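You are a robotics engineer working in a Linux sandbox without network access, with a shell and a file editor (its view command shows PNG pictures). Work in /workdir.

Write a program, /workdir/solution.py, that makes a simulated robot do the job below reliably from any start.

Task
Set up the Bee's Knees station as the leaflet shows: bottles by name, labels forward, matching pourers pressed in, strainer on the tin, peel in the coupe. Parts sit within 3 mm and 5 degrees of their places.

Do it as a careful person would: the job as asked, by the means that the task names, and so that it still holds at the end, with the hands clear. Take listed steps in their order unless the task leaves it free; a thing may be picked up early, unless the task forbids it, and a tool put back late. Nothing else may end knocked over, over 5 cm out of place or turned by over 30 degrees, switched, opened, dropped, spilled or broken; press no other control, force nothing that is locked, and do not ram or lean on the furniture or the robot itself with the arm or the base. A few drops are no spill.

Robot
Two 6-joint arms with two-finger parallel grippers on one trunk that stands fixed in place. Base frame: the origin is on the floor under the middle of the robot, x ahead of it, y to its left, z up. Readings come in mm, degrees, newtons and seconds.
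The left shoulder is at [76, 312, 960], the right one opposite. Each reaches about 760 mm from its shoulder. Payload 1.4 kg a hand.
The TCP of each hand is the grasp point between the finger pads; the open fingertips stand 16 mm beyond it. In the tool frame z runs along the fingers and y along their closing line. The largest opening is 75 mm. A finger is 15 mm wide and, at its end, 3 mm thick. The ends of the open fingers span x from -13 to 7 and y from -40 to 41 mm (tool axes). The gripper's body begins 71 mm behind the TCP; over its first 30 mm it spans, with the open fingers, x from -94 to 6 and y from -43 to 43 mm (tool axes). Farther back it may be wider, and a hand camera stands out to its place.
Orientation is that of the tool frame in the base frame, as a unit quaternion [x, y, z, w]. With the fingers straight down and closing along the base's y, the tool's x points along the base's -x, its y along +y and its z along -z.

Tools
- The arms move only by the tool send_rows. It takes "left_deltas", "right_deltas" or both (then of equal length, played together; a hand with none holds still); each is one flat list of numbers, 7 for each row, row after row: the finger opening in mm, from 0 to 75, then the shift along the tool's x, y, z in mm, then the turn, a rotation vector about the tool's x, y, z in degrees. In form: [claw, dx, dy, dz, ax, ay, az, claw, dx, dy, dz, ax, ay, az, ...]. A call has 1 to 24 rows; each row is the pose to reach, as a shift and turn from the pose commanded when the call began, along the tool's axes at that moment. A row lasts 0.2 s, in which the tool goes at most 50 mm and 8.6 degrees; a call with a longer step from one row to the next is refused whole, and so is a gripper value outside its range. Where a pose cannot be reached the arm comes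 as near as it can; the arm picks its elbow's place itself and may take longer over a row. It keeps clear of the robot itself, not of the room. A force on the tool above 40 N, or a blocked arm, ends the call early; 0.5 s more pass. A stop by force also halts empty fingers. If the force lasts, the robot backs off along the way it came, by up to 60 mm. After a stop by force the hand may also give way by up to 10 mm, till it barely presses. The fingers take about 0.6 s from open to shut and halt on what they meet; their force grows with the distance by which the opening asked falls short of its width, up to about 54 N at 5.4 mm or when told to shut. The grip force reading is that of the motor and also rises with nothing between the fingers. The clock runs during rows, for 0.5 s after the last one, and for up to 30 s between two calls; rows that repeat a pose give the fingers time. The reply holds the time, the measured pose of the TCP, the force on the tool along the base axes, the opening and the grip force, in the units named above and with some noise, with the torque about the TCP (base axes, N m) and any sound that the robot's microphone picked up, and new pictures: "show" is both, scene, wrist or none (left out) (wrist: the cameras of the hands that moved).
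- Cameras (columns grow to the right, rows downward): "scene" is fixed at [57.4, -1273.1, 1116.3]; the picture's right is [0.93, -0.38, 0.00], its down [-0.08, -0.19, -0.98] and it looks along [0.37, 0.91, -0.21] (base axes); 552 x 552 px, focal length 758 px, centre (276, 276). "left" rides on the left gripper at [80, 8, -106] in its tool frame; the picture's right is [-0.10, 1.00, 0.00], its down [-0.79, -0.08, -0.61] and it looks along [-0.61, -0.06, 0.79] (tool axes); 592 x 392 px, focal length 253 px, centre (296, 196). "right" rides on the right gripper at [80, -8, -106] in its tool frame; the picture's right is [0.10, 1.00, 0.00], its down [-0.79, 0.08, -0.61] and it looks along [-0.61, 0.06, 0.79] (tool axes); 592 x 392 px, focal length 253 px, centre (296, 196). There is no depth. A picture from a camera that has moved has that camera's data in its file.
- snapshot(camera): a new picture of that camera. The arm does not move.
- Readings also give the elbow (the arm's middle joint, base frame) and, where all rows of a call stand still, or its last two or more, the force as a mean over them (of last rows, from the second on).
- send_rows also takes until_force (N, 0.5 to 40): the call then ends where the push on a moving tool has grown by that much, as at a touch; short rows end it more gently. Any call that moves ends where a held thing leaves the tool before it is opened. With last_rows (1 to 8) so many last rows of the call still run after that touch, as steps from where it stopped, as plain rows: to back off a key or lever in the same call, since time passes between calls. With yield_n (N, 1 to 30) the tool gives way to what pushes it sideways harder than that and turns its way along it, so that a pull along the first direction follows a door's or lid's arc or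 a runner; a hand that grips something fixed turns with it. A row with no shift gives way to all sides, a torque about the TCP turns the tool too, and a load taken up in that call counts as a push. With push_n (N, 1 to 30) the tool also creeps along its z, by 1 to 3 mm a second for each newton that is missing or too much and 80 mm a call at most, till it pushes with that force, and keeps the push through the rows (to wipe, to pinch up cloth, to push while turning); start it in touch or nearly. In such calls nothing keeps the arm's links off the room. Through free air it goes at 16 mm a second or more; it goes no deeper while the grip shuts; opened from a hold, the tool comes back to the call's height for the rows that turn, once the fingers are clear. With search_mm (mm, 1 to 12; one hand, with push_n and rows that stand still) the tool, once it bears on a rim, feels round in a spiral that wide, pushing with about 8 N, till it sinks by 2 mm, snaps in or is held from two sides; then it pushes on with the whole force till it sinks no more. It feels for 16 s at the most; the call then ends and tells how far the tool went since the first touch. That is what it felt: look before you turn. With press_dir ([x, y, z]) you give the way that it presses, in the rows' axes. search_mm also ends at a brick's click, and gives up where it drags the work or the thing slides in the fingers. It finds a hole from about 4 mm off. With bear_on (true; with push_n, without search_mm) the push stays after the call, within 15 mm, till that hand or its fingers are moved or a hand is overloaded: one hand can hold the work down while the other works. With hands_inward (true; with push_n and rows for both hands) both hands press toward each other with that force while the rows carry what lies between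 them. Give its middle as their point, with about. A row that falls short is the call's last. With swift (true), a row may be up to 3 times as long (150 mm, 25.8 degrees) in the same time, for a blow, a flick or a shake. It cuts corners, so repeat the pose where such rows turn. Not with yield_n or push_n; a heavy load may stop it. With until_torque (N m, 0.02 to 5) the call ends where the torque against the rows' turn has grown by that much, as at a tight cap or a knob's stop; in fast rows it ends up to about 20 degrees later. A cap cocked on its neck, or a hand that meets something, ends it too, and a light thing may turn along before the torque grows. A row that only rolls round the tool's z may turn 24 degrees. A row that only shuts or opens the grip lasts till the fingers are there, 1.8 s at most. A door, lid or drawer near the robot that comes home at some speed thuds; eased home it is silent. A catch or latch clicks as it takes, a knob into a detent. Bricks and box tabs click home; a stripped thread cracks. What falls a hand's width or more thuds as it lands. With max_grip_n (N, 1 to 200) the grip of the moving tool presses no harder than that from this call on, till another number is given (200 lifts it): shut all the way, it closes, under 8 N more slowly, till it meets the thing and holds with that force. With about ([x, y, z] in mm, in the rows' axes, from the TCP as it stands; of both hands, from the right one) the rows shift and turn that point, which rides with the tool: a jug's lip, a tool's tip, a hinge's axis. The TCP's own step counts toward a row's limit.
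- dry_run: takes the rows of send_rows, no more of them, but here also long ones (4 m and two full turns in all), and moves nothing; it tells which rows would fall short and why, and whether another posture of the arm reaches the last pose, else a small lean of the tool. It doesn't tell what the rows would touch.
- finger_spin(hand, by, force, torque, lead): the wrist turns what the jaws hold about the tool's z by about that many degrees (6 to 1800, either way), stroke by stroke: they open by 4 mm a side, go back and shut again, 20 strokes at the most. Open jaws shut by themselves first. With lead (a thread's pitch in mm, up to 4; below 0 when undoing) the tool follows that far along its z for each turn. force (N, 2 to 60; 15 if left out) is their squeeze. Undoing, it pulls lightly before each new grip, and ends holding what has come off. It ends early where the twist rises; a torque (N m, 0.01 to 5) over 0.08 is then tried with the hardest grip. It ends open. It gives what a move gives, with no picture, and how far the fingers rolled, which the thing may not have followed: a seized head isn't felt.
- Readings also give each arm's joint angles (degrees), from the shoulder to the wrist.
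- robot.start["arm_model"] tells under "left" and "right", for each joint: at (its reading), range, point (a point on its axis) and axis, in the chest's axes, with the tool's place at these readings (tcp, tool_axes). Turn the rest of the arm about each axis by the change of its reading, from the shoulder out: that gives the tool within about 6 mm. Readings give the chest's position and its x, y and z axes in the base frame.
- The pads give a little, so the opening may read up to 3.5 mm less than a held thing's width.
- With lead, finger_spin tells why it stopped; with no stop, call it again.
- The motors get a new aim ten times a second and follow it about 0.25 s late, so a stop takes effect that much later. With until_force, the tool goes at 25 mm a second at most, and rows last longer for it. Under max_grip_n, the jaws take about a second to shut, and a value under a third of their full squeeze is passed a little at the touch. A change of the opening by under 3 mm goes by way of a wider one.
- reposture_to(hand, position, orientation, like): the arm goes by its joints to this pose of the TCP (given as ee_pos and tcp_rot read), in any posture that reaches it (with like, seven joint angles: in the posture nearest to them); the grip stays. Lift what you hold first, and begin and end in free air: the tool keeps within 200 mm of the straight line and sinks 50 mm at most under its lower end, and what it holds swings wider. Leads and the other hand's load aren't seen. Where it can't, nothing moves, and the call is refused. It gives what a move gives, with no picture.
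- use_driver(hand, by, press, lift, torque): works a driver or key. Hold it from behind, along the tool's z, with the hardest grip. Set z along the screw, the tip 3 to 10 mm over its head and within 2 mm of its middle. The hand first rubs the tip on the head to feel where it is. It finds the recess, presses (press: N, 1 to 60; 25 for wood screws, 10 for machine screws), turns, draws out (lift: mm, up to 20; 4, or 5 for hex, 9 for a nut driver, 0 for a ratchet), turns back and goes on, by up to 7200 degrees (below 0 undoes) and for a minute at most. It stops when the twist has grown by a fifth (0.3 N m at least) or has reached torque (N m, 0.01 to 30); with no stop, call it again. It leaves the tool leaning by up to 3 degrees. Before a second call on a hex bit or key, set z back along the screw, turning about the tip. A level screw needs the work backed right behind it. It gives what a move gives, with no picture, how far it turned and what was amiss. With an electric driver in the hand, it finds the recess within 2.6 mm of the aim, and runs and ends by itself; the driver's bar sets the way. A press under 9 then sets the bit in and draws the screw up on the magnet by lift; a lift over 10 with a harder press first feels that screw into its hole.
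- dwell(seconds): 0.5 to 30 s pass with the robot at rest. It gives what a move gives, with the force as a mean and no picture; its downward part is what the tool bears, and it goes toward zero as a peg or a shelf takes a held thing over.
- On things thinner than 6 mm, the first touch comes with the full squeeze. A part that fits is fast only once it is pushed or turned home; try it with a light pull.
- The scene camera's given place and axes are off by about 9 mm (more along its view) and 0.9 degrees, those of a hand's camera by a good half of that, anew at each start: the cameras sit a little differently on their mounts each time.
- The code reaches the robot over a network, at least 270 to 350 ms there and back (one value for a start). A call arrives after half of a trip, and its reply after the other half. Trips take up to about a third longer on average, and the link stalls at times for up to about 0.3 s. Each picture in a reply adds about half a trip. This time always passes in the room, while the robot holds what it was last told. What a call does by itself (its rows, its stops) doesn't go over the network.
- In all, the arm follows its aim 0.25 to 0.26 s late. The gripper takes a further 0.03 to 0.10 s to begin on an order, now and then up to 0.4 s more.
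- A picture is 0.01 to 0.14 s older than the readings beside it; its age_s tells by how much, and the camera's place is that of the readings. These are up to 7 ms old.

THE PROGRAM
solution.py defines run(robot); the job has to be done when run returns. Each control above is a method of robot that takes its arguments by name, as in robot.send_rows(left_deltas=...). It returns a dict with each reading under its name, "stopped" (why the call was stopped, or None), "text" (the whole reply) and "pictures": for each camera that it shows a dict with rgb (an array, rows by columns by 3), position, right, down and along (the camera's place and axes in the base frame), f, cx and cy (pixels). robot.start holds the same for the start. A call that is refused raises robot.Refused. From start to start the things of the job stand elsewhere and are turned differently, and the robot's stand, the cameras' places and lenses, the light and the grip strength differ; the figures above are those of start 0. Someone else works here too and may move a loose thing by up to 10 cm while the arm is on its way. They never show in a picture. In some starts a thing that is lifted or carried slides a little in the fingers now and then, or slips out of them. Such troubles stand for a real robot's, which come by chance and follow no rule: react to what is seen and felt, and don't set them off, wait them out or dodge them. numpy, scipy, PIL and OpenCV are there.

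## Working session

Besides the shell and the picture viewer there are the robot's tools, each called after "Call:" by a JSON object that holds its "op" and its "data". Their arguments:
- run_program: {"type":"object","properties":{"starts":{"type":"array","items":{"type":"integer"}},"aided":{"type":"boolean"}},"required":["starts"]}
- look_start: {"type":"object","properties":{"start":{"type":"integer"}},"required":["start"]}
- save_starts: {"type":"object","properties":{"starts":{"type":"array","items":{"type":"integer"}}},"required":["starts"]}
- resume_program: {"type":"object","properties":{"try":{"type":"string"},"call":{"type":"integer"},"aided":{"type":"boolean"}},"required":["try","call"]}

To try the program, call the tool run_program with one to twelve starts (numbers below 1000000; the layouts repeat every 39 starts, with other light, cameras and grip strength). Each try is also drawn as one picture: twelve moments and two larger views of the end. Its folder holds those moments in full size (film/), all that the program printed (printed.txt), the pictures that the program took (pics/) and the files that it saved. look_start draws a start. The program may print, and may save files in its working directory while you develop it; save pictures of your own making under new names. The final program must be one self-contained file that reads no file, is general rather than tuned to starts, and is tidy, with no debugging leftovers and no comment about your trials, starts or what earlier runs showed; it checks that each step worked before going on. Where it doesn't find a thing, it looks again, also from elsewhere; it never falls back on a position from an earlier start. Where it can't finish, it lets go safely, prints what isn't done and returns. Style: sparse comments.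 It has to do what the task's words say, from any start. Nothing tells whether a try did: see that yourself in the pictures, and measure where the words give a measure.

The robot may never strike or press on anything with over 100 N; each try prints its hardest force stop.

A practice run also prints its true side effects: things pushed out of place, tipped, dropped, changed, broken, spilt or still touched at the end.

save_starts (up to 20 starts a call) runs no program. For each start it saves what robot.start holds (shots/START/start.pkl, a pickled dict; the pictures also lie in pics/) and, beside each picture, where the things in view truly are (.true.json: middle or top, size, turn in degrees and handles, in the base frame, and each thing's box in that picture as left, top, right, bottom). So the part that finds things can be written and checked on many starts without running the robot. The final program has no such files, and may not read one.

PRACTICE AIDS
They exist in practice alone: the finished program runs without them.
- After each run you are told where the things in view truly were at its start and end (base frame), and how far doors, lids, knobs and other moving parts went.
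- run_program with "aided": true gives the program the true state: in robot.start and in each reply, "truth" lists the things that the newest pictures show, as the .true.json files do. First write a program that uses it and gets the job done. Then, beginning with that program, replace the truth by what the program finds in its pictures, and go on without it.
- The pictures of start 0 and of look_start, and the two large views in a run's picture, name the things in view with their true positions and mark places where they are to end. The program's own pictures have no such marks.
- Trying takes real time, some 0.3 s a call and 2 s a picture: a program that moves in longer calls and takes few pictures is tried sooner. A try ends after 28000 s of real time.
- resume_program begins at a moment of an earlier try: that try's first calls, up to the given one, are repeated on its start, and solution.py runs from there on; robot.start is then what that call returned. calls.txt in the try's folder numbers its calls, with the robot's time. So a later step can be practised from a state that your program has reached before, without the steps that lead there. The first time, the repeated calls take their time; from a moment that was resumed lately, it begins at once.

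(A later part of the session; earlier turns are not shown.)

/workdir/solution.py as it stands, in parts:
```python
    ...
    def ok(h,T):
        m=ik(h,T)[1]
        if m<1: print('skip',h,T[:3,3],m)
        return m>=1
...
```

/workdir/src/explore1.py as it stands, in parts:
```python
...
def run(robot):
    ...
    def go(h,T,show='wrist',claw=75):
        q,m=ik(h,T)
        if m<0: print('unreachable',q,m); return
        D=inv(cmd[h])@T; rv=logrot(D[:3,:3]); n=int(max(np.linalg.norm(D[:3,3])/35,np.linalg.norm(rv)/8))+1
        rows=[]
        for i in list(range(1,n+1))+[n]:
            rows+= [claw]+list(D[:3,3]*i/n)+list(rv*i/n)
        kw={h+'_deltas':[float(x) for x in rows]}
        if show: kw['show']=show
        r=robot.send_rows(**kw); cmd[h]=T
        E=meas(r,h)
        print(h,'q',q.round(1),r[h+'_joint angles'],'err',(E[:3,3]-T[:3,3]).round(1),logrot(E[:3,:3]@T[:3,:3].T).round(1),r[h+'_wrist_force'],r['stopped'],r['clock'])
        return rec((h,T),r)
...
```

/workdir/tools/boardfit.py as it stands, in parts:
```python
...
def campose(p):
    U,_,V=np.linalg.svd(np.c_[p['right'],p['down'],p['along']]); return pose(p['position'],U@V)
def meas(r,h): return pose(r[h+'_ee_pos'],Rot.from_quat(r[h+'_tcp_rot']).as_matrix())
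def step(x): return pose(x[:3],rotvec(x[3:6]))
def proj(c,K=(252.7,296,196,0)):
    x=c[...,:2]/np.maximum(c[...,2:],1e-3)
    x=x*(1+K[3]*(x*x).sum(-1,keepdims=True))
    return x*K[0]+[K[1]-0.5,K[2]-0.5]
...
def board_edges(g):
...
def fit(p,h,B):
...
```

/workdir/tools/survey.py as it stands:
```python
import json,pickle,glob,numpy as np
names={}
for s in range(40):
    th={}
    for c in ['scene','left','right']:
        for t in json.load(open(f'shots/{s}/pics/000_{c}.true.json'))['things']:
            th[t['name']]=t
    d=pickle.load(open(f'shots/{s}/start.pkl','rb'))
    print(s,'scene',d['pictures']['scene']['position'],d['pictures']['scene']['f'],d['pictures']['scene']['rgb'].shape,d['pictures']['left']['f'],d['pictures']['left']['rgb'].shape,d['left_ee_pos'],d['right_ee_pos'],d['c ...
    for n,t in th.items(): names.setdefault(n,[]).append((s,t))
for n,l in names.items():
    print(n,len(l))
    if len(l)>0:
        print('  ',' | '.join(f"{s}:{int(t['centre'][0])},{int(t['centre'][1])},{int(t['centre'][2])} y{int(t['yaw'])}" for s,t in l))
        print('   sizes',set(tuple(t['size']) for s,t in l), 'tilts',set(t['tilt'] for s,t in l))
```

View /workdir/v/a.png

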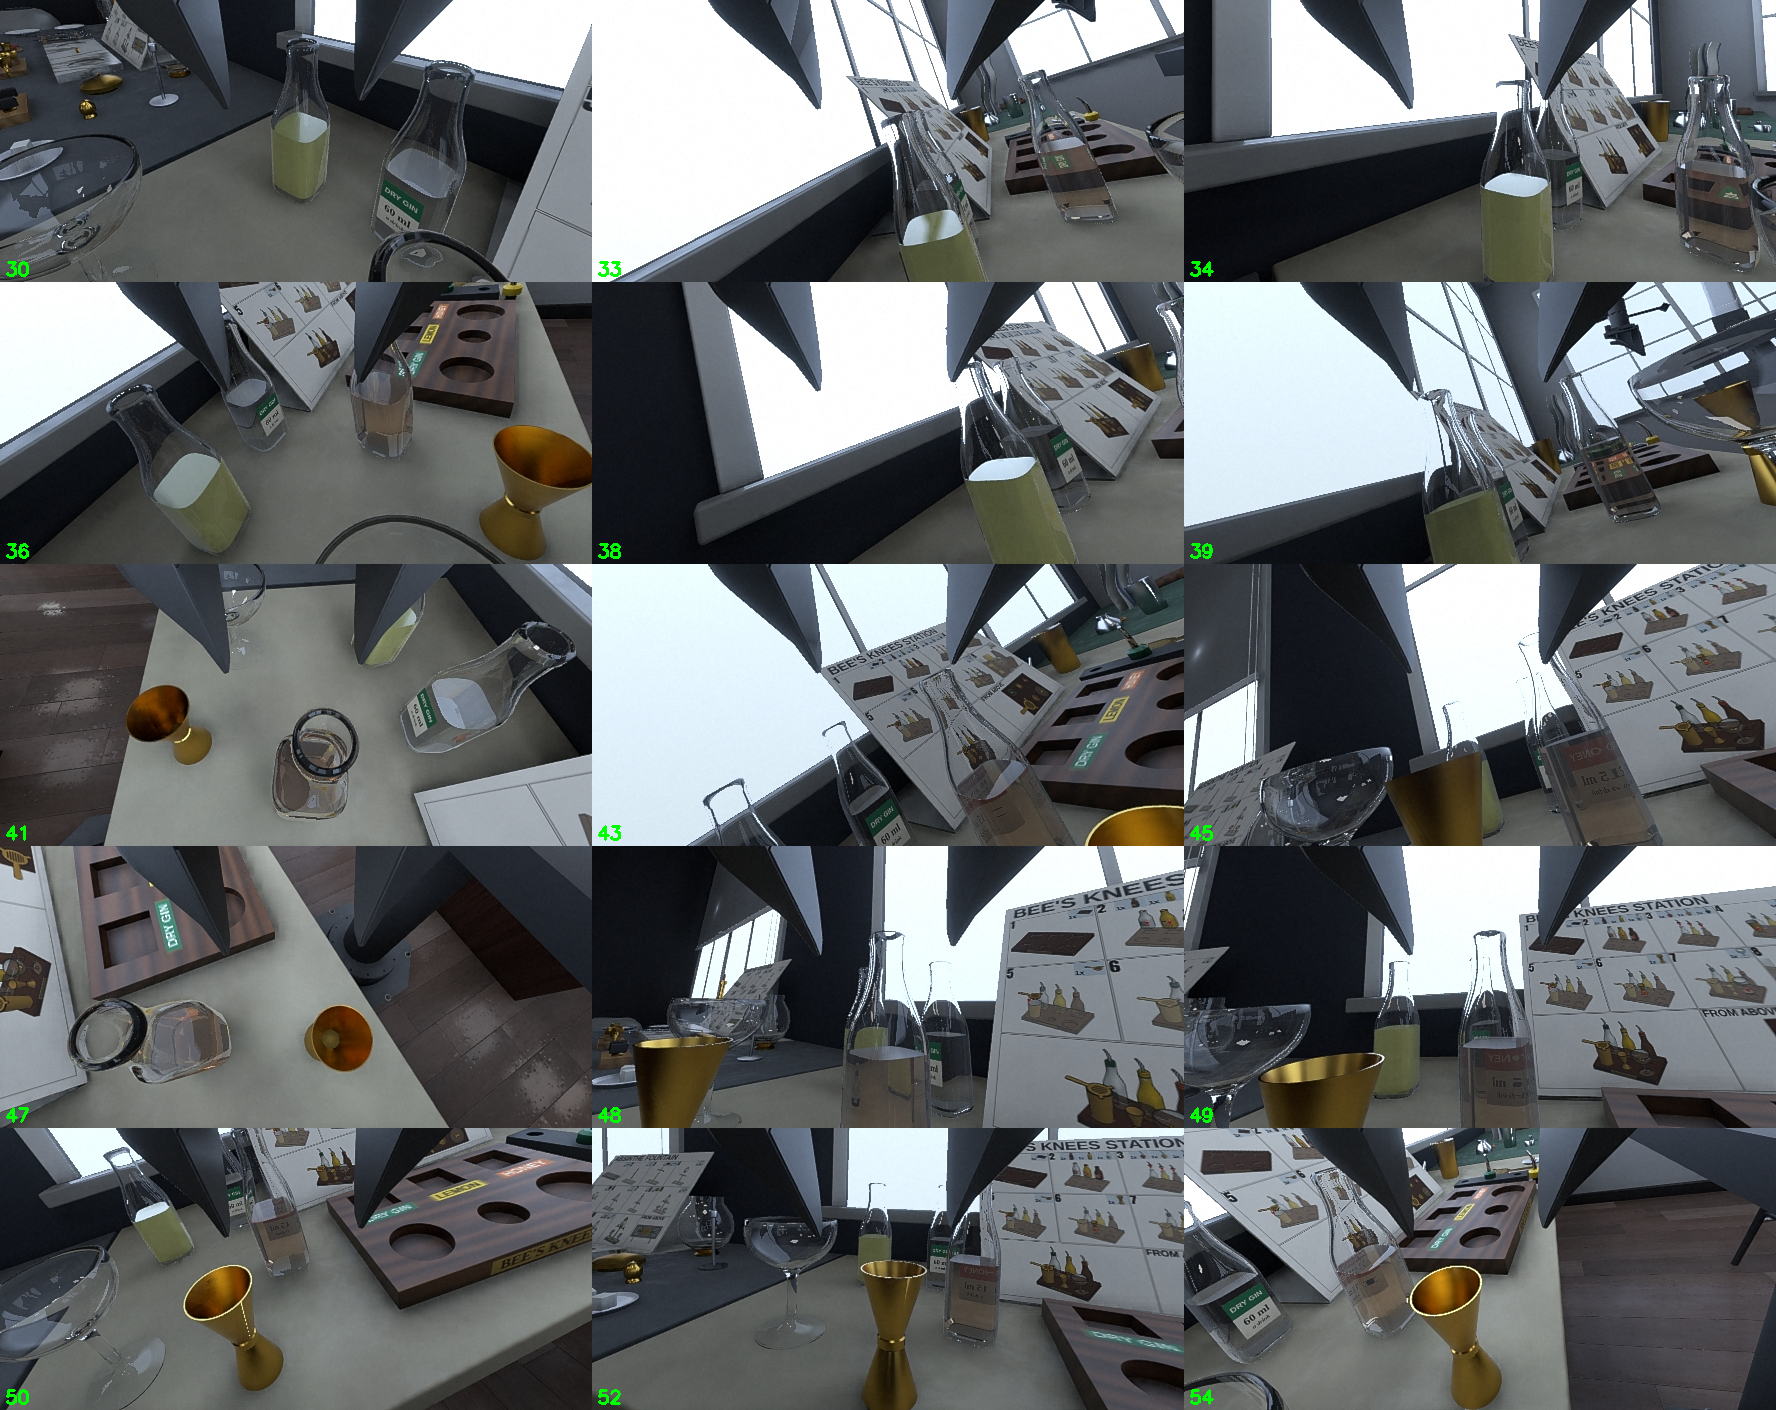

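```bash
cd /workdir
cat > src/geo.py <<'E'
"""Sets up the Bee's Knees station in the leaflet's order. Lengths are in mm, angles in degrees."""
import itertools

import cv2
import numpy as np
from scipy import ndimage, signal
from scipy.spatial.transform import Rotation as Rot

RNG = np.random.default_rng(0)
RAD = np.pi / 180
UP = np.array([0.0, 0.0, 1.0])
DOWN = np.diag([-1.0, 1.0, -1.0])
TABLE = 740.0


class Trouble(Exception):
    """A step did not work out."""


# ---------------------------------------------------------------- poses

def rot(axis, deg):
    a = np.asarray(deg, float) * RAD
    i, j, k = {"x": (1, 2, 0), "y": (2, 0, 1), "z": (0, 1, 2)}[axis]
    R = np.zeros(a.shape + (3, 3))
    R[..., i, i] = R[..., j, j] = np.cos(a)
    R[..., j, i], R[..., i, j], R[..., k, k] = np.sin(a), -np.sin(a), 1.0
    return R


def rotvec(v):
    return Rot.from_rotvec(v, degrees=True).as_matrix()


def logrot(R):
    return Rot.from_matrix(R).as_rotvec(degrees=True)


def pose(p=(0.0, 0.0, 0.0), R=np.eye(3)):
    p = np.asarray(p, float)
    T = np.zeros(np.broadcast_shapes(p.shape[:-1], R.shape[:-2]) + (4, 4))
    T[..., :3, :3], T[..., :3, 3], T[..., 3, 3] = R, p, 1.0
    return T


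def inv(T):
    R = np.swapaxes(T[..., :3, :3], -1, -2)
    return pose(-(R @ T[..., :3, 3:])[..., 0], R)


def apply(T, pts):
    pts = np.asarray(pts, float)
    return pts @ np.swapaxes(T[..., :3, :3], -1, -2) + (T[:3, 3] if T.ndim == 2 else T[..., None, :3, 3])


def nudge(T, x):
    """Shifts a pose and turns it about its own origin, both along the base axes."""
    return pose(T[:3, 3] + x[..., :3], rotvec(x[..., 3:]) @ T[:3, :3])


def offset(A, B):
    """The nudge that leads from A to B."""
    return np.concatenate([B[..., :3, 3] - A[..., :3, 3],
                           logrot(B[..., :3, :3] @ np.swapaxes(A[..., :3, :3], -1, -2))], -1)


def raised(T, dz):
    return pose([0, 0, dz]) @ T


def norm(v):
    return np.sqrt((np.asarray(v) ** 2).sum(-1))


def unit(v):
    return v / np.maximum(norm(v), 1e-9)[..., None]


def wrap(deg, period=360.0):
    return (deg + period / 2) % period - period / 2


def bearing(v):
    return np.arctan2(v[..., 1], v[..., 0]) / RAD


def yaw_of(T):
    return bearing(T[..., :3, 0])


def lean_of(T):
    return np.arccos(np.clip(T[..., 2, 2], -1, 1)) / RAD


def aim(yaw, tilt=0.0, bank=0.0):
    """Fingers down, then raised by tilt toward the heading yaw and banked to its left."""
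    return rot("z", yaw) @ rot("x", bank) @ rot("y", -np.asarray(tilt)) @ DOWN


def grid(*axes):
    return [a.ravel() for a in np.meshgrid(*axes, indexing="ij")]


def spread(*sigmas):
    return np.diag(np.square(sigmas) + 1e-6)


# ---------------------------------------------------------------- kinematics

SIDE = {"left": 1.0, "right": -1.0}
UPPER, FORE, FORE_BEND = 264.0, np.hypot(245.0, 60.0), np.arctan2(60.0, 245.0)
LOW = np.array([-148.0, -88.0, 2.0, -88.0, -88.0, -118.0])
HIGH = np.array([148.0, 118.0, 175.0, 88.0, 88.0, 118.0])
CHAIN = (((0, 0, 0), "z", 0), ((20, 0, 0), "y", 0), ((0, 0, 264), "y", 90),
         ((245, 0, 60), "y", 90), ((0, 0, -74), "x", 0), ((0, 0, -35.3), "z", 0))
FLANGE = pose([-44, 0, -131], DOWN)
MASSES = ((1, 1.5, (0, 0, 132)), (2, 1.0, (122, 0, 50)), (3, 0.45, (20, 0, -50)),
          (4, 0.35, (0, 0, 0)), (5, 0.7, (-10, 0, -30)))


def shoulder(hand):
    return np.array([60.0, 300.0 * SIDE[hand], 960.0])


def links(hand, q):
    """The frames of the six links and of the tool."""
    T, out = pose(shoulder(hand)), []
    for j, (p, axis, zero) in enumerate(CHAIN):
        T = T @ pose(p, rot(axis, q[..., j] - zero))
        out.append(T)
    return out + [T @ FLANGE]


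def ik(hand, T):
    """Joint angles for tool poses, and the room that is left to the joints' ends and to full stretch."""
    R = T[..., :3, :3]
    w = T[..., :3, 3] - 166.3 * R[..., 2] - 44.0 * R[..., 0] - shoulder(hand)
    a = np.arctan2(w[..., 1], w[..., 0])
    M = rot("z", -a / RAD) @ R @ DOWN
    pitch = np.arctan2(M[..., 0, 2], M[..., 2, 2])
    bend = -np.arcsin(np.clip(M[..., 1, 2], -1, 1))
    roll = np.arctan2(M[..., 1, 0], M[..., 1, 1])
    r = np.hypot(w[..., 0], w[..., 1]) + 74.0 * np.sin(pitch) - 20.0
    z = w[..., 2] + 74.0 * np.cos(pitch)
    d = np.hypot(r, z)
    knee = np.arccos(np.clip((d * d - UPPER ** 2 - FORE ** 2) / (2 * UPPER * FORE), -1, 1))
    q2 = np.arctan2(r, z) - np.arctan2(FORE * np.sin(knee), UPPER + FORE * np.cos(knee))
    q3 = knee + FORE_BEND
    q = np.stack([a, q2, q3, pitch + np.pi - q2 - q3, bend, roll], -1) / RAD
    return q, np.minimum(np.minimum(q - LOW, HIGH - q).min(-1), (UPPER + FORE - d) / 2)


def gravity_torque(hand, q, load):
    frames, torque = links(hand, q), np.zeros(q.shape)
    for k, mass, centre in MASSES + ((6, load, (0, 0, 0)),):
        p = (frames[k] @ np.append(centre, 1.0))[..., :3]
        for j in range(1, min(k, 5) + 1):
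            axis, lever = frames[j][..., :3, "xyz".index(CHAIN[j][1])], p - frames[j][..., :3, 3]
            torque[..., j] += 9.81e-3 * mass * (axis[..., 1] * lever[..., 0] - axis[..., 0] * lever[..., 1])
    return torque
E
cat > tools/cal0.py <<'E'
# quick offline calibration of the exploration logs
import sys,pickle
sys.path.insert(0,'/workdir/tools')
import boardfit as bf
from geo import *
MEAN=np.r_[[0]*6,0,.3,0,1.2,0,0, 0,.05,.08,.5,.6,0, .4, 6,0,-1.5,0,-1.1,0]
SIG=np.r_[3.5,3.5,4.5,.35,.35,.35,.6,.6,.8,1.2,1.6,2,1e-3,.04,.1,.25,.5,1e-3,.5,6,3,2.5,.25,.3,.1]
def tool(h,q,x):
    t=gravity_torque(h,q,0); qq=q+x[6:12]+x[12:18]*t; qq[3]+=x[18]*np.tanh(t[3]/.03)
    b=pose(shoulder(h)); return nudge(b,x[19:25])@inv(b)@links(h,qq)[-1]
for s in (5,36):
    L=pickle.load(open(f'runs/006_start{s}/log.pkl','rb'))
    t=[t for t in L[0][1]['truth'] if t['name']=='station board'][0]
    B=pose(t['centre'][:2]+[764],rot('z',t['yaw']));P,N,K=bf.board_edges(bf.G0)
    out=[dict(i=i,r=r) for i,(t,r) in enumerate(L)]
    for h in SIDE:
        G=[]
        M=inv(bf.meas(L[0][1],h))@bf.campose(L[0][1]['pictures'][h])
        for t,r in L[1:]:
            if h in r['pictures']:
                try: C,ok,uv,n,e=bf.fit(r['pictures'][h],h,B)
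                except Exception: continue
                if ok.sum()>70 and np.median(abs(e))<.2: G.append((ik(h,bf.meas(r,h))[0],ok,uv,n))
        def res(x): return np.r_[np.concatenate([((bf.proj(apply(inv(tool(h,q,x)@M@bf.step(x))@B,P[ok]))-uv[ok])*n[ok]).sum(1) for q,ok,uv,n in G])/2,(x-MEAN)/SIG]
        x=MEAN.copy()
        for it in range(8):
            r=res(x);J=np.array([(res(x+np.eye(25)[i]*1e-4)-r)*1e4 for i in range(25)]).T
            w=(1+(r/(10/2**it+.2))**2)**-.5;w[-25:]=1
            x-=np.linalg.lstsq(J*w[:,None],r*w,rcond=None)[0]
        print(s,h,len(G),np.median(abs(r))*2,x.round(1).tolist())
        for o in out:
            o[h]=tool(h,ik(h,bf.meas(o['r'],h))[0],x);o[h+'cam']=o[h]@M@bf.step(x)
    pickle.dump(out,open(f'v/cal{s}.pkl','wb'))
E
python3 tools/cal0.py
cat > tools/rect.py <<'E'
import sys,pickle
sys.path.insert(0,'/workdir/tools')
import boardfit as bf
from geo import *
def rect(rgb,cam,o,ex,ey,xr,yr,k=4,gam=.7,g=10):
    xs,ys=np.meshgrid(np.arange(xr[0],xr[1],1/k),np.arange(yr[1],yr[0],-1/k))
    uv=bf.proj(apply(inv(cam),o+xs[...,None]*ex+ys[...,None]*ey)).astype(np.float32)
    im=cv2.remap(rgb[:,:,::-1].copy(),uv[...,0],uv[...,1],cv2.INTER_CUBIC);im=(255*(im/255.)**gam).astype(np.uint8)
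    for x in range(xr[0],xr[1],g):
        for y in range(yr[0],yr[1],g):
            p=(int((x-xr[0])*k),int((yr[1]-y)*k));cv2.circle(im,p,2 if x%50==0 and y%50==0 else 1,(0,0,255) if x==0 or y==0 else (0,255,0),-1)
    return im
def side(o,h,c,xr,yr,k=4,**kw):
    cam=o[h+'cam'];c=np.array(c,float);d=unit(np.r_[(c-cam[:3,3])[:2],0])
    return rect(o['r']['pictures'][h]['rgb'],cam,c,np.cross(d,UP),UP,xr,yr,k,**kw)
def row(ims):
    H=max(i.shape[0] for i in ims);return np.hstack([cv2.copyMakeBorder(i,H-i.shape[0],0,0,4,0) for i in ims])
E
python3 - <<'E'
import sys;sys.path.insert(0,'/workdir/tools')
from rect import *
O=pickle.load(open('v/cal5.pkl','rb'))
os_=[o for o in O[1:] if 'left' in o['r']['pictures'] and 'target' not in o['r']]
ims=[]
for j,ax,oo,xr in ((0,0,(0,0,0),(-120,120)),(1,1,(-20,0,0),(-80,80)),(2,1,(-20,0,0),(-60,60)),(3,1,(0,0,0),(-80,80))):
    o=os_[j];T=o['right'];print(apply(inv(T),o['leftcam'][:3,3]).round())
    ims.append(rect(o['r']['pictures']['left']['rgb'],o['leftcam'],apply(T,oo),T[:3,ax],T[:3,2],xr,(-250,30),2.8))
cv2.imwrite('v/a.png',row(ims))
E
```

```text
5 left 6 0.3433919447374939 [-0.4, -4.6, -5.1, -0.1, -0.1, -0.0, 0.1, 0.2, -0.3, -0.6, -0.7, -1.0, 0.0, 0.1, 0.1, 0.1, 0.7, -0.0, 0.1, -1.4, -0.5, -1.0, 0.1, -1.3, 0.0]
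5 right 4 0.22566345657020137 [5.7, 2.1, 1.7, 0.1, -0.2, -0.4, -0.0, 0.0, 0.3, -0.6, -0.1, 3.2, -0.0, 0.1, 0.1, 0.4, 0.6, -0.0, 0.1, 1.9, 3.7, -1.1, 0.1, -1.2, -0.0]
36 left 3 0.23610378545366473 [-3.1, 2.4, -1.1, -0.1, -0.4, -0.3, -0.0, 0.5, -0.1, 0.6, -1.4, -0.0, 0.0, 0.1, 0.1, 0.6, 0.7, -0.0, 0.3, 5.4, 3.9, -1.7, 0.1, -1.0, -0.0]
36 right 3 5.069908115366979 [0.7, -11.7, -0.4, 0.1, 0.2, 0.3, 2.3, -0.7, -0.5, 0.6, -7.8, -3.1, -0.0, 0.1, 0.2, 0.7, -0.3, -0.0, 0.3, -9.3, 2.6, 0.4, 0.5, -1.2, 0.1]
[-50. 262.   2.]
[-273.  -17.   -5.]
[-273.  -18.   -5.]
[271.  22.  -5.]
```

View /workdir/v/a.png

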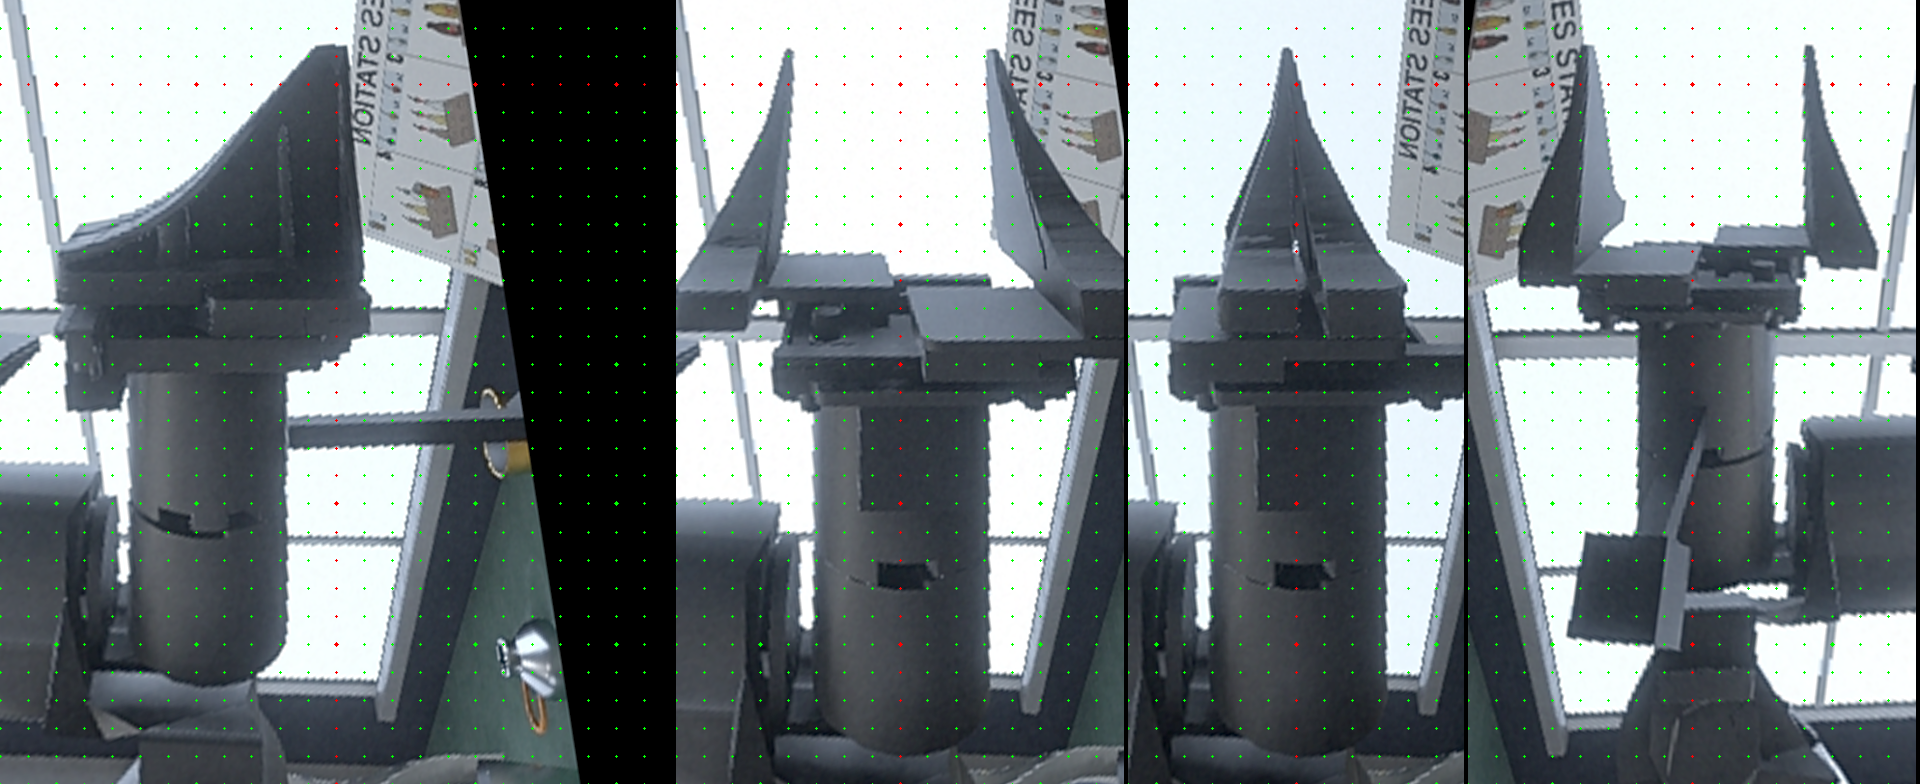

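```bash
cd /workdir; python3 - <<'E'
import sys;sys.path.insert(0,'/workdir/tools')
from rect import *
O=pickle.load(open('v/cal5.pkl','rb'))
ims=[side(O[48],'left',(530,129,740),(-40,40),(-10,180)),side(O[34],'left',(654,285,740),(-40,40),(-10,180)),side(O[52],'left',(419,188,740),(-30,30),(-10,110),6),side(O[52],'left',(468,311,740),(-50,50),(-10,130),5)]
R=rot('z',-97);c=np.array([678,170,740])-26.3*R[:,1]
ims.append(rect(O[54]['r']['pictures']['left']['rgb'],O[54]['leftcam'],c,R[:,0],UP,(-40,40),(-10,180)))
cv2.imwrite('v/a.png',row(ims))
ims=[]
for o in O:
    if o['r'].get('target')=='yellow pourer':
        print(o['i'],(o['rightcam'][:3,3]-(387,-292,740)).round())
        if o['rightcam'][2,3]<860: ims.append(side(o,'right',(386,-292,740),(-30,30),(-10,100),5))
best=sorted([o for o in O if 'right' in o['r']['pictures']],key=lambda o:o['rightcam'][2,3])
n=0
for o in best:
    c=apply(inv(o['rightcam']),[674,-475,860]);uv=bf.proj(c)
    if c[2]>0 and 30<uv[0]<560 and 50<uv[1]<200 and n<2: n+=1;print(o['i'],c);ims.append(side(o,'right',(674,-475,740),(-50,50),(-10,130),4))
cv2.imwrite('v/b.png',row(ims))
E
```

```text
69 [-17. -66. 157.]
71 [-72. -70.  80.]
73 [-102.  -26.   86.]
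75 [-59. -31. 195.]
77 [-54. -91.  87.]
78 [-18. -91.  97.]
63 [-480.25513078  -95.77486502  469.13716392]
66 [-358.66637373 -196.35817705  464.75051928]
```

View /workdir/v/a.png

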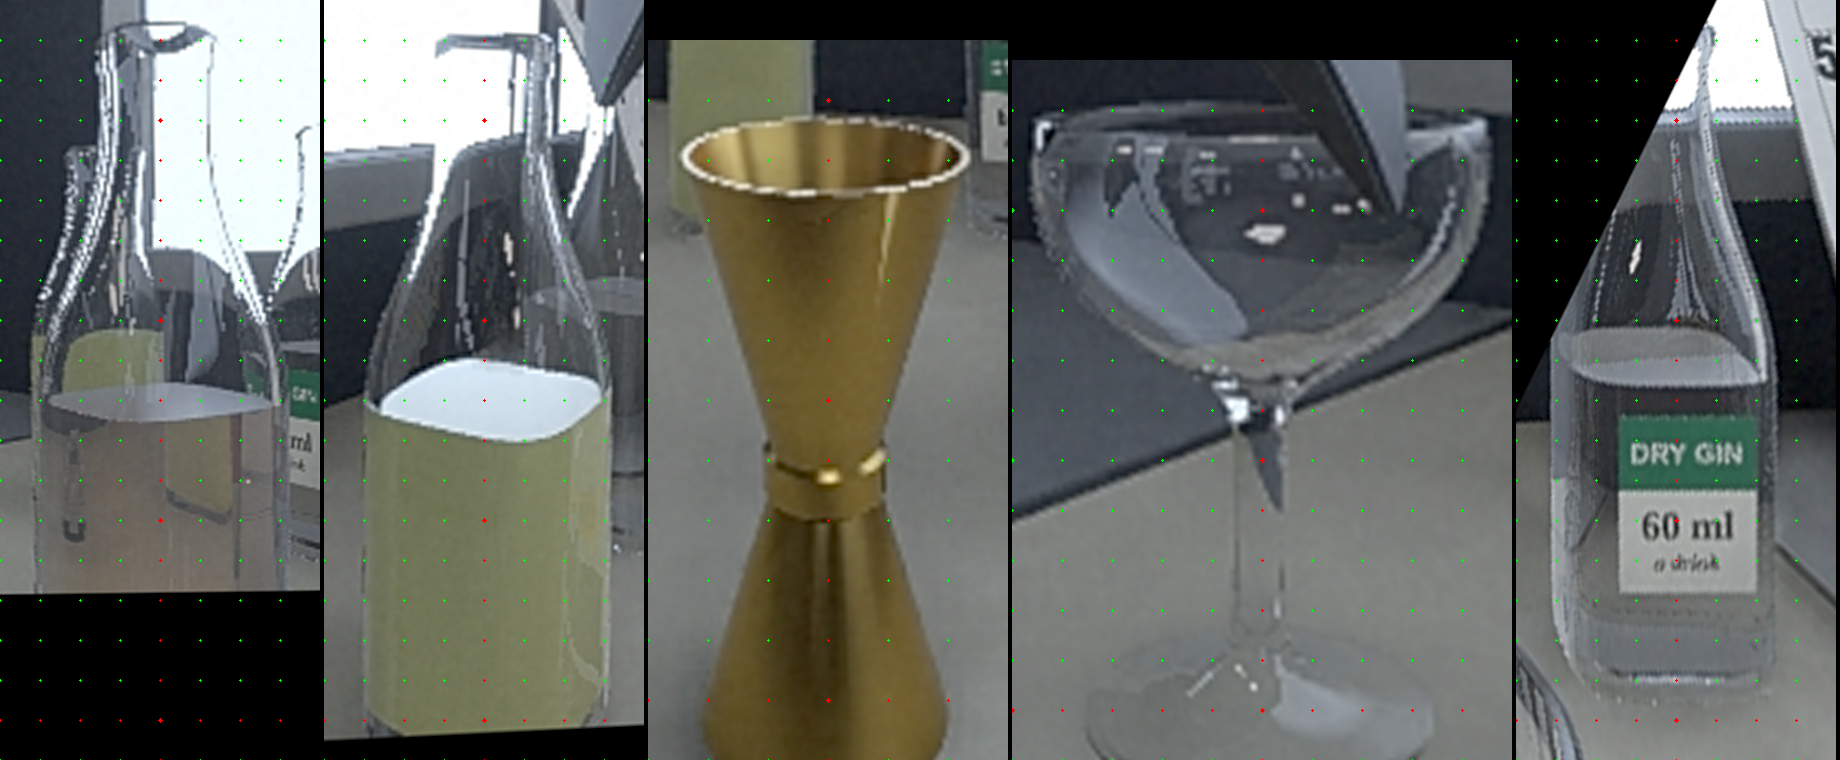

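View /workdir/v/b.png

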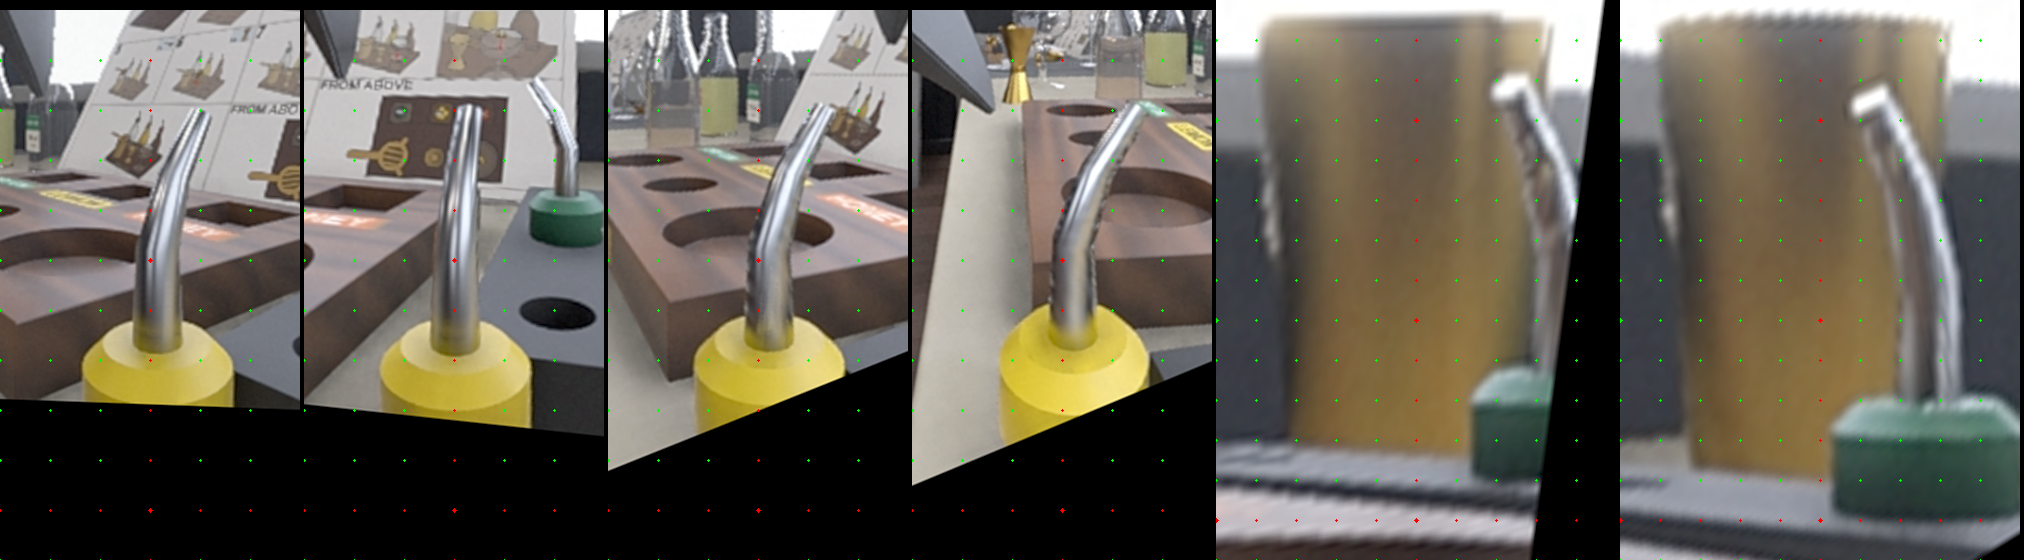

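```bash
cd /workdir; python3 - <<'E'
import sys,glob
sys.path.insert(0,'tools')
import boardfit as bf,pickle
from geo import *
np.set_printoptions(suppress=True,linewidth=200,precision=2)
for f in sorted(glob.glob('runs/005_*/log.pkl')):
  L=pickle.load(open(f,'rb'))
  for h in SIDE:
    R=[(ik(h,t[1])[0],ik(h,bf.meas(r,h))[0],r) for t,r in L[1:] if t[0]==h]
    c=np.array([a[0] for a in R]);q=np.array([a[1] for a in R]);d=np.diff(c,axis=0);e=(c-q)[1:]
    print(f[9:17],h[0],' '.join('J%d %.2f(%.2f) %.2f(%.2f)'%(j+1,e[d[:,j]>3,j].mean(),e[d[:,j]>3,j].std(),e[d[:,j]<-3,j].mean(),e[d[:,j]<-3,j].std()) for j in range(6)))
    # stiffness from force reading
    tq=[]
    for a,b,r in R[1:]:
        fr=links(h,b);F=np.array(r[h+'_wrist_force']);M=np.array(r[h+'_moment'])
        tq.append([fr[j][:3,'xyz'.index(CHAIN[j][1])]@(np.cross((fr[6][:3,3]-fr[j][:3,3])/1000,F)+M) for j in range(6)])
    tq=np.array(tq)
    if h=='left': print('   slope',np.array([np.polyfit(e[:,j],tq[:,j],1)[0] for j in range(6)]),'corr',np.array([np.corrcoef(e[:,j],tq[:,j])[0,1] for j in range(6)]))
E
```

```text
start0/l l J1 0.02(0.13) -0.18(0.13) J2 0.27(0.37) -0.34(0.17) J3 0.28(0.34) -0.25(0.66) J4 0.17(0.35) -0.19(0.35) J5 0.33(0.15) -0.11(0.14) J6 0.21(0.21) -0.18(0.17)
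   slope [ 0.08  0.45 -0.61  0.54 -0.02 -0.02] corr [ 0.06  0.57 -0.57  0.47 -0.07 -0.07]
start0/l r J1 0.08(0.14) -0.09(0.22) J2 0.30(0.20) -0.21(0.18) J3 0.13(0.25) -0.24(0.20) J4 0.22(0.27) -0.20(0.24) J5 0.11(0.18) -0.20(0.15) J6 0.28(0.19) -0.19(0.21)
start25/ l J1 0.02(0.13) -0.16(0.21) J2 0.40(0.17) -0.29(0.22) J3 0.28(0.19) -0.23(0.35) J4 0.18(0.20) -0.34(0.47) J5 0.24(0.13) -0.14(0.22) J6 0.12(0.12) -0.10(0.15)
   slope [-0.35  0.41 -0.85  0.11  0.03 -0.09] corr [-0.34  0.5  -0.5   0.1   0.07 -0.21]
start25/ r J1 0.05(0.14) -0.18(0.19) J2 0.38(0.26) -0.31(0.24) J3 0.29(0.34) -0.44(0.66) J4 0.36(0.46) -0.32(0.24) J5 0.32(0.18) -0.25(0.15) J6 0.34(0.16) -0.17(0.22)
start4/l l J1 0.15(0.13) -0.11(0.13) J2 0.24(0.26) -0.23(0.20) J3 0.10(0.27) -0.20(0.36) J4 0.19(0.23) -0.12(0.22) J5 0.15(0.13) -0.23(0.16) J6 0.23(0.21) -0.07(0.14)
   slope [-0.34  0.32 -0.61  0.48  0.07 -0.06] corr [-0.28  0.34 -0.42  0.41  0.16 -0.23]
start4/l r J1 0.08(0.15) -0.16(0.13) J2 0.52(0.28) -0.20(0.15) J3 0.11(0.26) -0.47(0.51) J4 0.37(0.33) -0.13(0.33) J5 0.20(0.11) -0.26(0.10) J6 0.29(0.18) -0.34(0.17)
start8/l l J1 0.16(0.12) -0.06(0.12) J2 0.23(0.19) -0.26(0.20) J3 0.16(0.24) -0.42(0.36) J4 0.31(0.28) -0.10(0.22) J5 0.12(0.15) -0.29(0.11) J6 0.23(0.17) -0.36(0.14)
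   slope [-0.42  0.27 -0.71  0.37  0.   -0.09] corr [-0.39  0.31 -0.52  0.27  0.   -0.42]
start8/l r J1 0.06(0.15) -0.13(0.17) J2 0.34(0.28) -0.14(0.15) J3 0.16(0.19) -0.41(0.40) J4 0.29(0.32) -0.16(0.28) J5 0.23(0.13) -0.26(0.12) J6 0.35(0.12) -0.28(0.24)
```

```bash
cd /workdir; cat > src/explore4.py <<'E'
def run(robot):
    np.set_printoptions(suppress=True,linewidth=200,precision=1)
    st=robot.start;h='right'
    def meas(r): return pose(r[h+'_ee_pos'],Rot.from_quat(r[h+'_tcp_rot']).as_matrix())
    T0=pose([570,-470,930],aim(-10,30))
    r=robot.reposture_to(hand=h,position=list(T0[:3,3]),orientation=list(Rot.from_matrix(T0[:3,:3]).as_quat()))
    cmd=[T0];out=open('o.txt','w')
    def rep(tag,r): print(tag,r['clock'],'cmd',cmd[0][:3,3]-T0[:3,3],'at',offset(T0,meas(r)),'F',r[h+'_wrist_force'],r['stopped'] or '',file=out)
    rep('rep',r)
    def go(d,n=1,hold=0,claw=0,**kw):
        T=pose(d)@T0;D=inv(cmd[0])@T;rows=[]
        for i in list(range(1,n+1))+[n]*hold: rows+=[claw]+list(D[:3,3]*i/n)+[0,0,0]
        r=robot.send_rows(right_deltas=[float(x) for x in rows],**kw);cmd[0]=T;rep('go',r);return r
    for k in range(2): rep('dwell',robot.dwell(seconds=2))
    for ax in range(3):
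        for v in (1,2,3,4,6,5,4,3,2,1,0): go(np.eye(3)[ax]*v)
    go([0,0,-150],8)
    for k in range(2): rep('dwell',robot.dwell(seconds=2))
    for z in range(-162,-200,-4):
        r=go([0,0,z])
        if r[h+'_wrist_force'][2]>25 or r['stopped']: break
    rep('dwell',robot.dwell(seconds=2))
    go([0,0,-160],3)
    r=go([0,0,-160],1,8,push_n=8,press_dir=list(T0[:3,:3].T@-UP));print({k:v for k,v in r.items() if k not in st},file=out)
    go([0,0,-160],1)
    go([0,0,-140],1)
E
cat src/geo.py src/explore4.py > solution.py
```

```text
(no output)
```

Call:
{"op": "run_program", "data": {"starts": [0], "aided": true}}

```text
start 0: the program ran to its end; ended at 70 s after 54 calls; force stops 0; side effects: none; picture: runs/007_start0/film.png
truly, at the start (base frame, mm): station board middle [480.0, -45.0, 752.0], turned -90.0 degrees; gin service bottle middle [663.0, 230.0, 825.0], turned -99.0 degrees; lemon service bottle middle [571.0, 263.0, 825.0], turned 102.0 degrees; honey service bottle middle [546.0, 166.0, 825.0], turned 88.0 degrees; gold shaking tin middle [691.0, -406.0, 800.0], turned -167.0 degrees; gold strainer middle [477.0, -365.0, 746.0], turned -180.0 degrees; gold jigger middle [565.0, 383.0, 786.0], turned 145.0 degrees; service coupe middle [449.0, 294.0, 799.0], turned 175.0 degrees; lemon peel curl middle [420.0, -489.0, 752.0], turned -67.0 degrees; green pourer middle [502.0, -263.0, 788.0], turned -85.0 degrees; yellow pourer middle [432.0, -269.0, 788.0], turned -85.0 degrees; orange pourer middle [572.0, -257.0, 788.0], turned -85.0 degrees; pourer holder middle [502.0, -264.0, 752.0], turned -85.0 degrees; sugar lump middle [430.0, 593.0, 752.0], turned -75.0 degrees; sugar lump middle [430.0, 627.0, 752.0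], turned -105.0 degrees; sugar dish middle [430.0, 610.0, 744.0], turned -90.0 degrees
truly, at the end (base frame, mm): station board middle [480.0, -45.0, 752.0], turned -90.0 degrees; gin service bottle middle [663.0, 230.0, 825.0], turned -99.0 degrees; lemon service bottle middle [571.0, 263.0, 825.0], turned 102.0 degrees; honey service bottle middle [546.0, 166.0, 825.0], turned 88.0 degrees; gold shaking tin middle [691.0, -406.0, 800.0], turned -167.0 degrees; gold strainer middle [477.0, -365.0, 746.0], turned -180.0 degrees; gold jigger middle [565.0, 383.0, 786.0], turned 145.0 degrees; service coupe middle [449.0, 294.0, 799.0], turned 175.0 degrees; lemon peel curl middle [420.0, -489.0, 752.0], turned -67.0 degrees; green pourer middle [502.0, -263.0, 788.0], turned -85.0 degrees; yellow pourer middle [432.0, -269.0, 788.0], turned -85.0 degrees; orange pourer middle [572.0, -257.0, 788.0], turned -85.0 degrees; peel dish middle [421.0, -488.0, 744.0], turned -87.0 degrees; pourer holder middle [502.0, -264.0, 752.0], turned -85.0 degrees; cobbler cap middle [430.0, -780.0, 752.0], turned -90.0 degrees; sugar lump middle [430.0, 593.0, 752.0], turned -75.0 degrees
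```

```bash
cd /workdir; cat runs/007_start0/o.txt | tr -s ' '
```

```text
rep 1.5 cmd [0. 0. 0.] at [-3.1 -6.9 2.6 -0.2 -0.1 -1.2] F [2.2, -1.5, 1.8] 
dwell 4.3 cmd [0. 0. 0.] at [-0.5 -1.4 1.9 -0. -0. -0.5] F [-2.0, 1.4, -0.4] 
dwell 7.1 cmd [0. 0. 0.] at [-0.5 -1.4 1.9 -0. -0. -0.5] F [-2.8, 1.2, -1.3] 
go 8.2 cmd [1. 0. 0.] at [ 0.2 -1.3 1.7 -0.2 -0. -0.3] F [-3.4, 0.7, 0.0] 
go 9.2 cmd [2. 0. 0.] at [ 1.9 -1.3 1.4 -0.2 -0. -0.3] F [-3.5, 1.2, -1.1] 
go 10.3 cmd [3. 0. 0.] at [ 3.2 -0.9 1.2 -0.3 -0.1 -0.2] F [-8.4, 3.0, -2.3] 
go 11.4 cmd [4. 0. 0.] at [ 3.3 -0.6 1.6 -0.3 -0.1 -0.2] F [-3.7, 1.3, -2.1] 
go 12.4 cmd [6. 0. 0.] at [ 6.2 0.1 2.2 -0.3 -0.1 -0.1] F [-3.9, 1.6, -1.7] 
go 13.5 cmd [5. 0. 0.] at [ 5.7 -0.7 2.4 -0.3 -0.1 -0.1] F [2.6, -1.5, 1.5] 
go 14.6 cmd [4. 0. 0.] at [ 4.2 0.1 -1.1 -0.1 0.2 -0. ] F [0.7, -0.5, -1.6] 
go 15.6 cmd [3. 0. 0.] at [ 3.6 0.5 -3. -0.1 0.5 -0. ] F [2.6, -1.1, 0.1] 
go 16.6 cmd [2. 0. 0.] at [ 2.3 0.1 -3. -0. 0.6 0. ] F [3.1, -1.1, 0.7] 
go 17.6 cmd [1. 0. 0.] at [ 2.3 0.1 -3.2 -0. 0.6 0. ] F [3.0, -0.8, 0.3] 
go 18.7 cmd [0. 0. 0.] at [ 0.1 0.2 -4.6 0. 0.7 -0.1] F [3.9, -0.9, 0.4] 
go 19.7 cmd [0. 1. 0.] at [-0.1 1.1 -3.8 0. 0.7 -0.1] F [2.9, -0.8, -0.2] 
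go 20.8 cmd [0. 2. 0.] at [-0.6 1.6 -3.8 0. 0.7 0. ] F [-3.0, 0.6, -1.1] 
go 21.8 cmd [0. 3. 0.] at [-0.8 2.6 -3.5 -0.1 0.6 -0. ] F [2.7, -0.8, 0.0] 
go 22.8 cmd [0. 4. 0.] at [-0.8 3.1 -2.9 -0. 0.6 0.1] F [2.4, -0.8, 0.9] 
go 23.9 cmd [0. 6. 0.] at [-0.7 4.9 -3.3 0. 0.6 0.3] F [8.9, -3.2, 0.7] 
go 24.9 cmd [0. 5. 0.] at [-0.9 4.9 -3.3 0. 0.6 0.3] F [2.7, -0.6, -0.1] 
go 26.0 cmd [0. 4. 0.] at [-0.8 4.4 -3.6 -0. 0.6 0.1] F [0.3, -1.4, 0.3] 
go 27.1 cmd [0. 3. 0.] at [-1.1 3.8 -3.3 -0. 0.6 0.1] F [0.7, -1.1, 0.6] 
go 28.1 cmd [0. 2. 0.] at [-1.3 3.1 -3.2 -0. 0.6 0. ] F [2.3, -0.5, 0.3] 
go 29.2 cmd [0. 1. 0.] at [-1. 2.4 -2.5 -0. 0.5 0.1] F [-1.3, 1.2, -1.2] 
go 30.2 cmd [0. 0. 0.] at [-1.2 2.1 -2.5 -0. 0.4 0. ] F [3.5, 0.4, 0.8] 
go 31.3 cmd [0. 0. 1.] at [ 0.8 1.7 1.8 -0.2 -0. -0. ] F [-0.5, 0.5, -1.1] 
go 32.3 cmd [0. 0. 2.] at [ 0.6 1.9 2. -0.2 0.1 -0. ] F [-2.9, 1.4, -1.7] 
go 33.4 cmd [0. 0. 3.] at [ 0.3 1.8 1.9 -0.2 0.1 -0. ] F [-2.0, 0.9, -1.0] 
go 34.5 cmd [0. 0. 4.] at [-0.6 0.5 3.1 -0.1 0.2 -0. ] F [-9.9, 4.5, -2.6] 
go 35.6 cmd [0. 0. 6.] at [-0.3 1.4 4.8 -0.1 0.2 -0. ] F [-9.8, 3.0, -2.5] 
go 36.7 cmd [0. 0. 5.] at [ 0.1 0.3 6.4 -0.3 -0. -0.1] F [-0.8, 0.5, -0.1] 
go 37.7 cmd [0. 0. 4.] at [ 0. 0.6 5. -0.3 -0. -0.1] F [1.5, -0.6, 1.2] 
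go 38.7 cmd [0. 0. 3.] at [ 0. 0.3 4.7 -0.3 0.1 -0.1] F [-0.2, -0.5, 0.9] 
go 39.8 cmd [0. 0. 2.] at [ 0.1 0.3 4.1 -0.3 -0. -0.1] F [0.7, -0.4, 0.2] 
go 40.9 cmd [0. 0. 1.] at [ 0.1 0. 3.6 -0.3 -0. -0.1] F [1.5, -0.3, 1.0] 
go 42.0 cmd [0. 0. 0.] at [-0.2 0.1 2.3 -0.3 0.1 -0.1] F [1.3, -0.6, 0.7] 
go 44.5 cmd [ 0. 0. -150.] at [ 2.6 -0.2 -145.6 -0.3 -0.1 0.1] F [0.9, 0.2, 0.4] 
dwell 47.3 cmd [ 0. 0. -150.] at [ 2.5 -0.2 -145.6 -0.3 -0.1 0.1] F [1.8, 0.3, 0.5] 
dwell 50.2 cmd [ 0. 0. -150.] at [ 2.4 -0.1 -145.7 -0.3 -0.1 0.1] F [0.4, -0.7, -0.2] 
go 51.2 cmd [ 0. 0. -162.] at [ 2.3 -0.3 -157.6 -0.3 -0.1 0.1] F [-1.6, 0.3, 1.3] 
go 52.2 cmd [ 0. 0. -166.] at [ 1.8 -0.3 -161.4 -0.3 -0.1 0.1] F [-0.1, 0.0, 1.9] 
go 53.3 cmd [ 0. 0. -170.] at [ 2.2 -0.7 -165.9 -0.3 -0.1 0.1] F [-0.6, -0.4, 0.9] 
go 54.3 cmd [ 0. 0. -174.] at [ 1.7 -0.8 -169.5 -0.3 -0.1 0.1] F [0.6, -0.1, 0.3] 
go 55.4 cmd [ 0. 0. -178.] at [ 2.3 -0.8 -171.7 -0.4 -0.2 0. ] F [-1.2, 0.6, 2.3] 
go 56.4 cmd [ 0. 0. -182.] at [ 2.3 -0.8 -171.9 -0.4 -0.2 0. ] F [-2.3, -0.2, 2.6] 
go 57.5 cmd [ 0. 0. -186.] at [ 2.4 -0.5 -172.5 -0.4 -0.2 0. ] F [-3.3, 1.6, 5.4] 
go 58.5 cmd [ 0. 0. -190.] at [ 2.6 -0.3 -172.5 -0.3 -0.2 0.1] F [-5.5, 1.0, 6.9] 
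go 59.5 cmd [ 0. 0. -194.] at [ 2.3 -0.7 -173. -0.3 -0.2 0.1] F [-5.6, 1.3, 9.0] 
go 60.6 cmd [ 0. 0. -198.] at [ 2.7 -0.1 -172.9 -0.4 -0.3 0. ] F [-6.2, 1.7, 11.0] 
dwell 63.6 cmd [ 0. 0. -198.] at [ 2.4 -0.7 -173. -0.3 -0.4 0.1] F [-5.3, 0.8, 9.5] 
go 65.0 cmd [ 0. 0. -160.] at [ -2.7 0.7 -167.2 0. 0.8 -0.1] F [2.4, -1.0, -1.6] 
go 67.7 cmd [ 0. 0. -160.] at [ 1. -0.8 -172.3 -0.3 -0.2 0.1] F [-2.5, 1.5, 6.0] 
{'left_mean force': [-0.12, 0.09, -0.14], 'right_mean force': [-1.28, 0.55, 3.65], "right joints allow a turn about the tool's z of": [130.0, -110.0]}
go 68.7 cmd [ 0. 0. -160.] at [ 1. -0.8 -172.2 -0.3 -0.2 0.1] F [-4.0, 0.5, 6.9] 
go 69.8 cmd [ 0. 0. -140.] at [ 0.5 -1.2 -170.8 -0.3 -0.2 -0. ] F [-0.4, 0.0, -1.4] 
```

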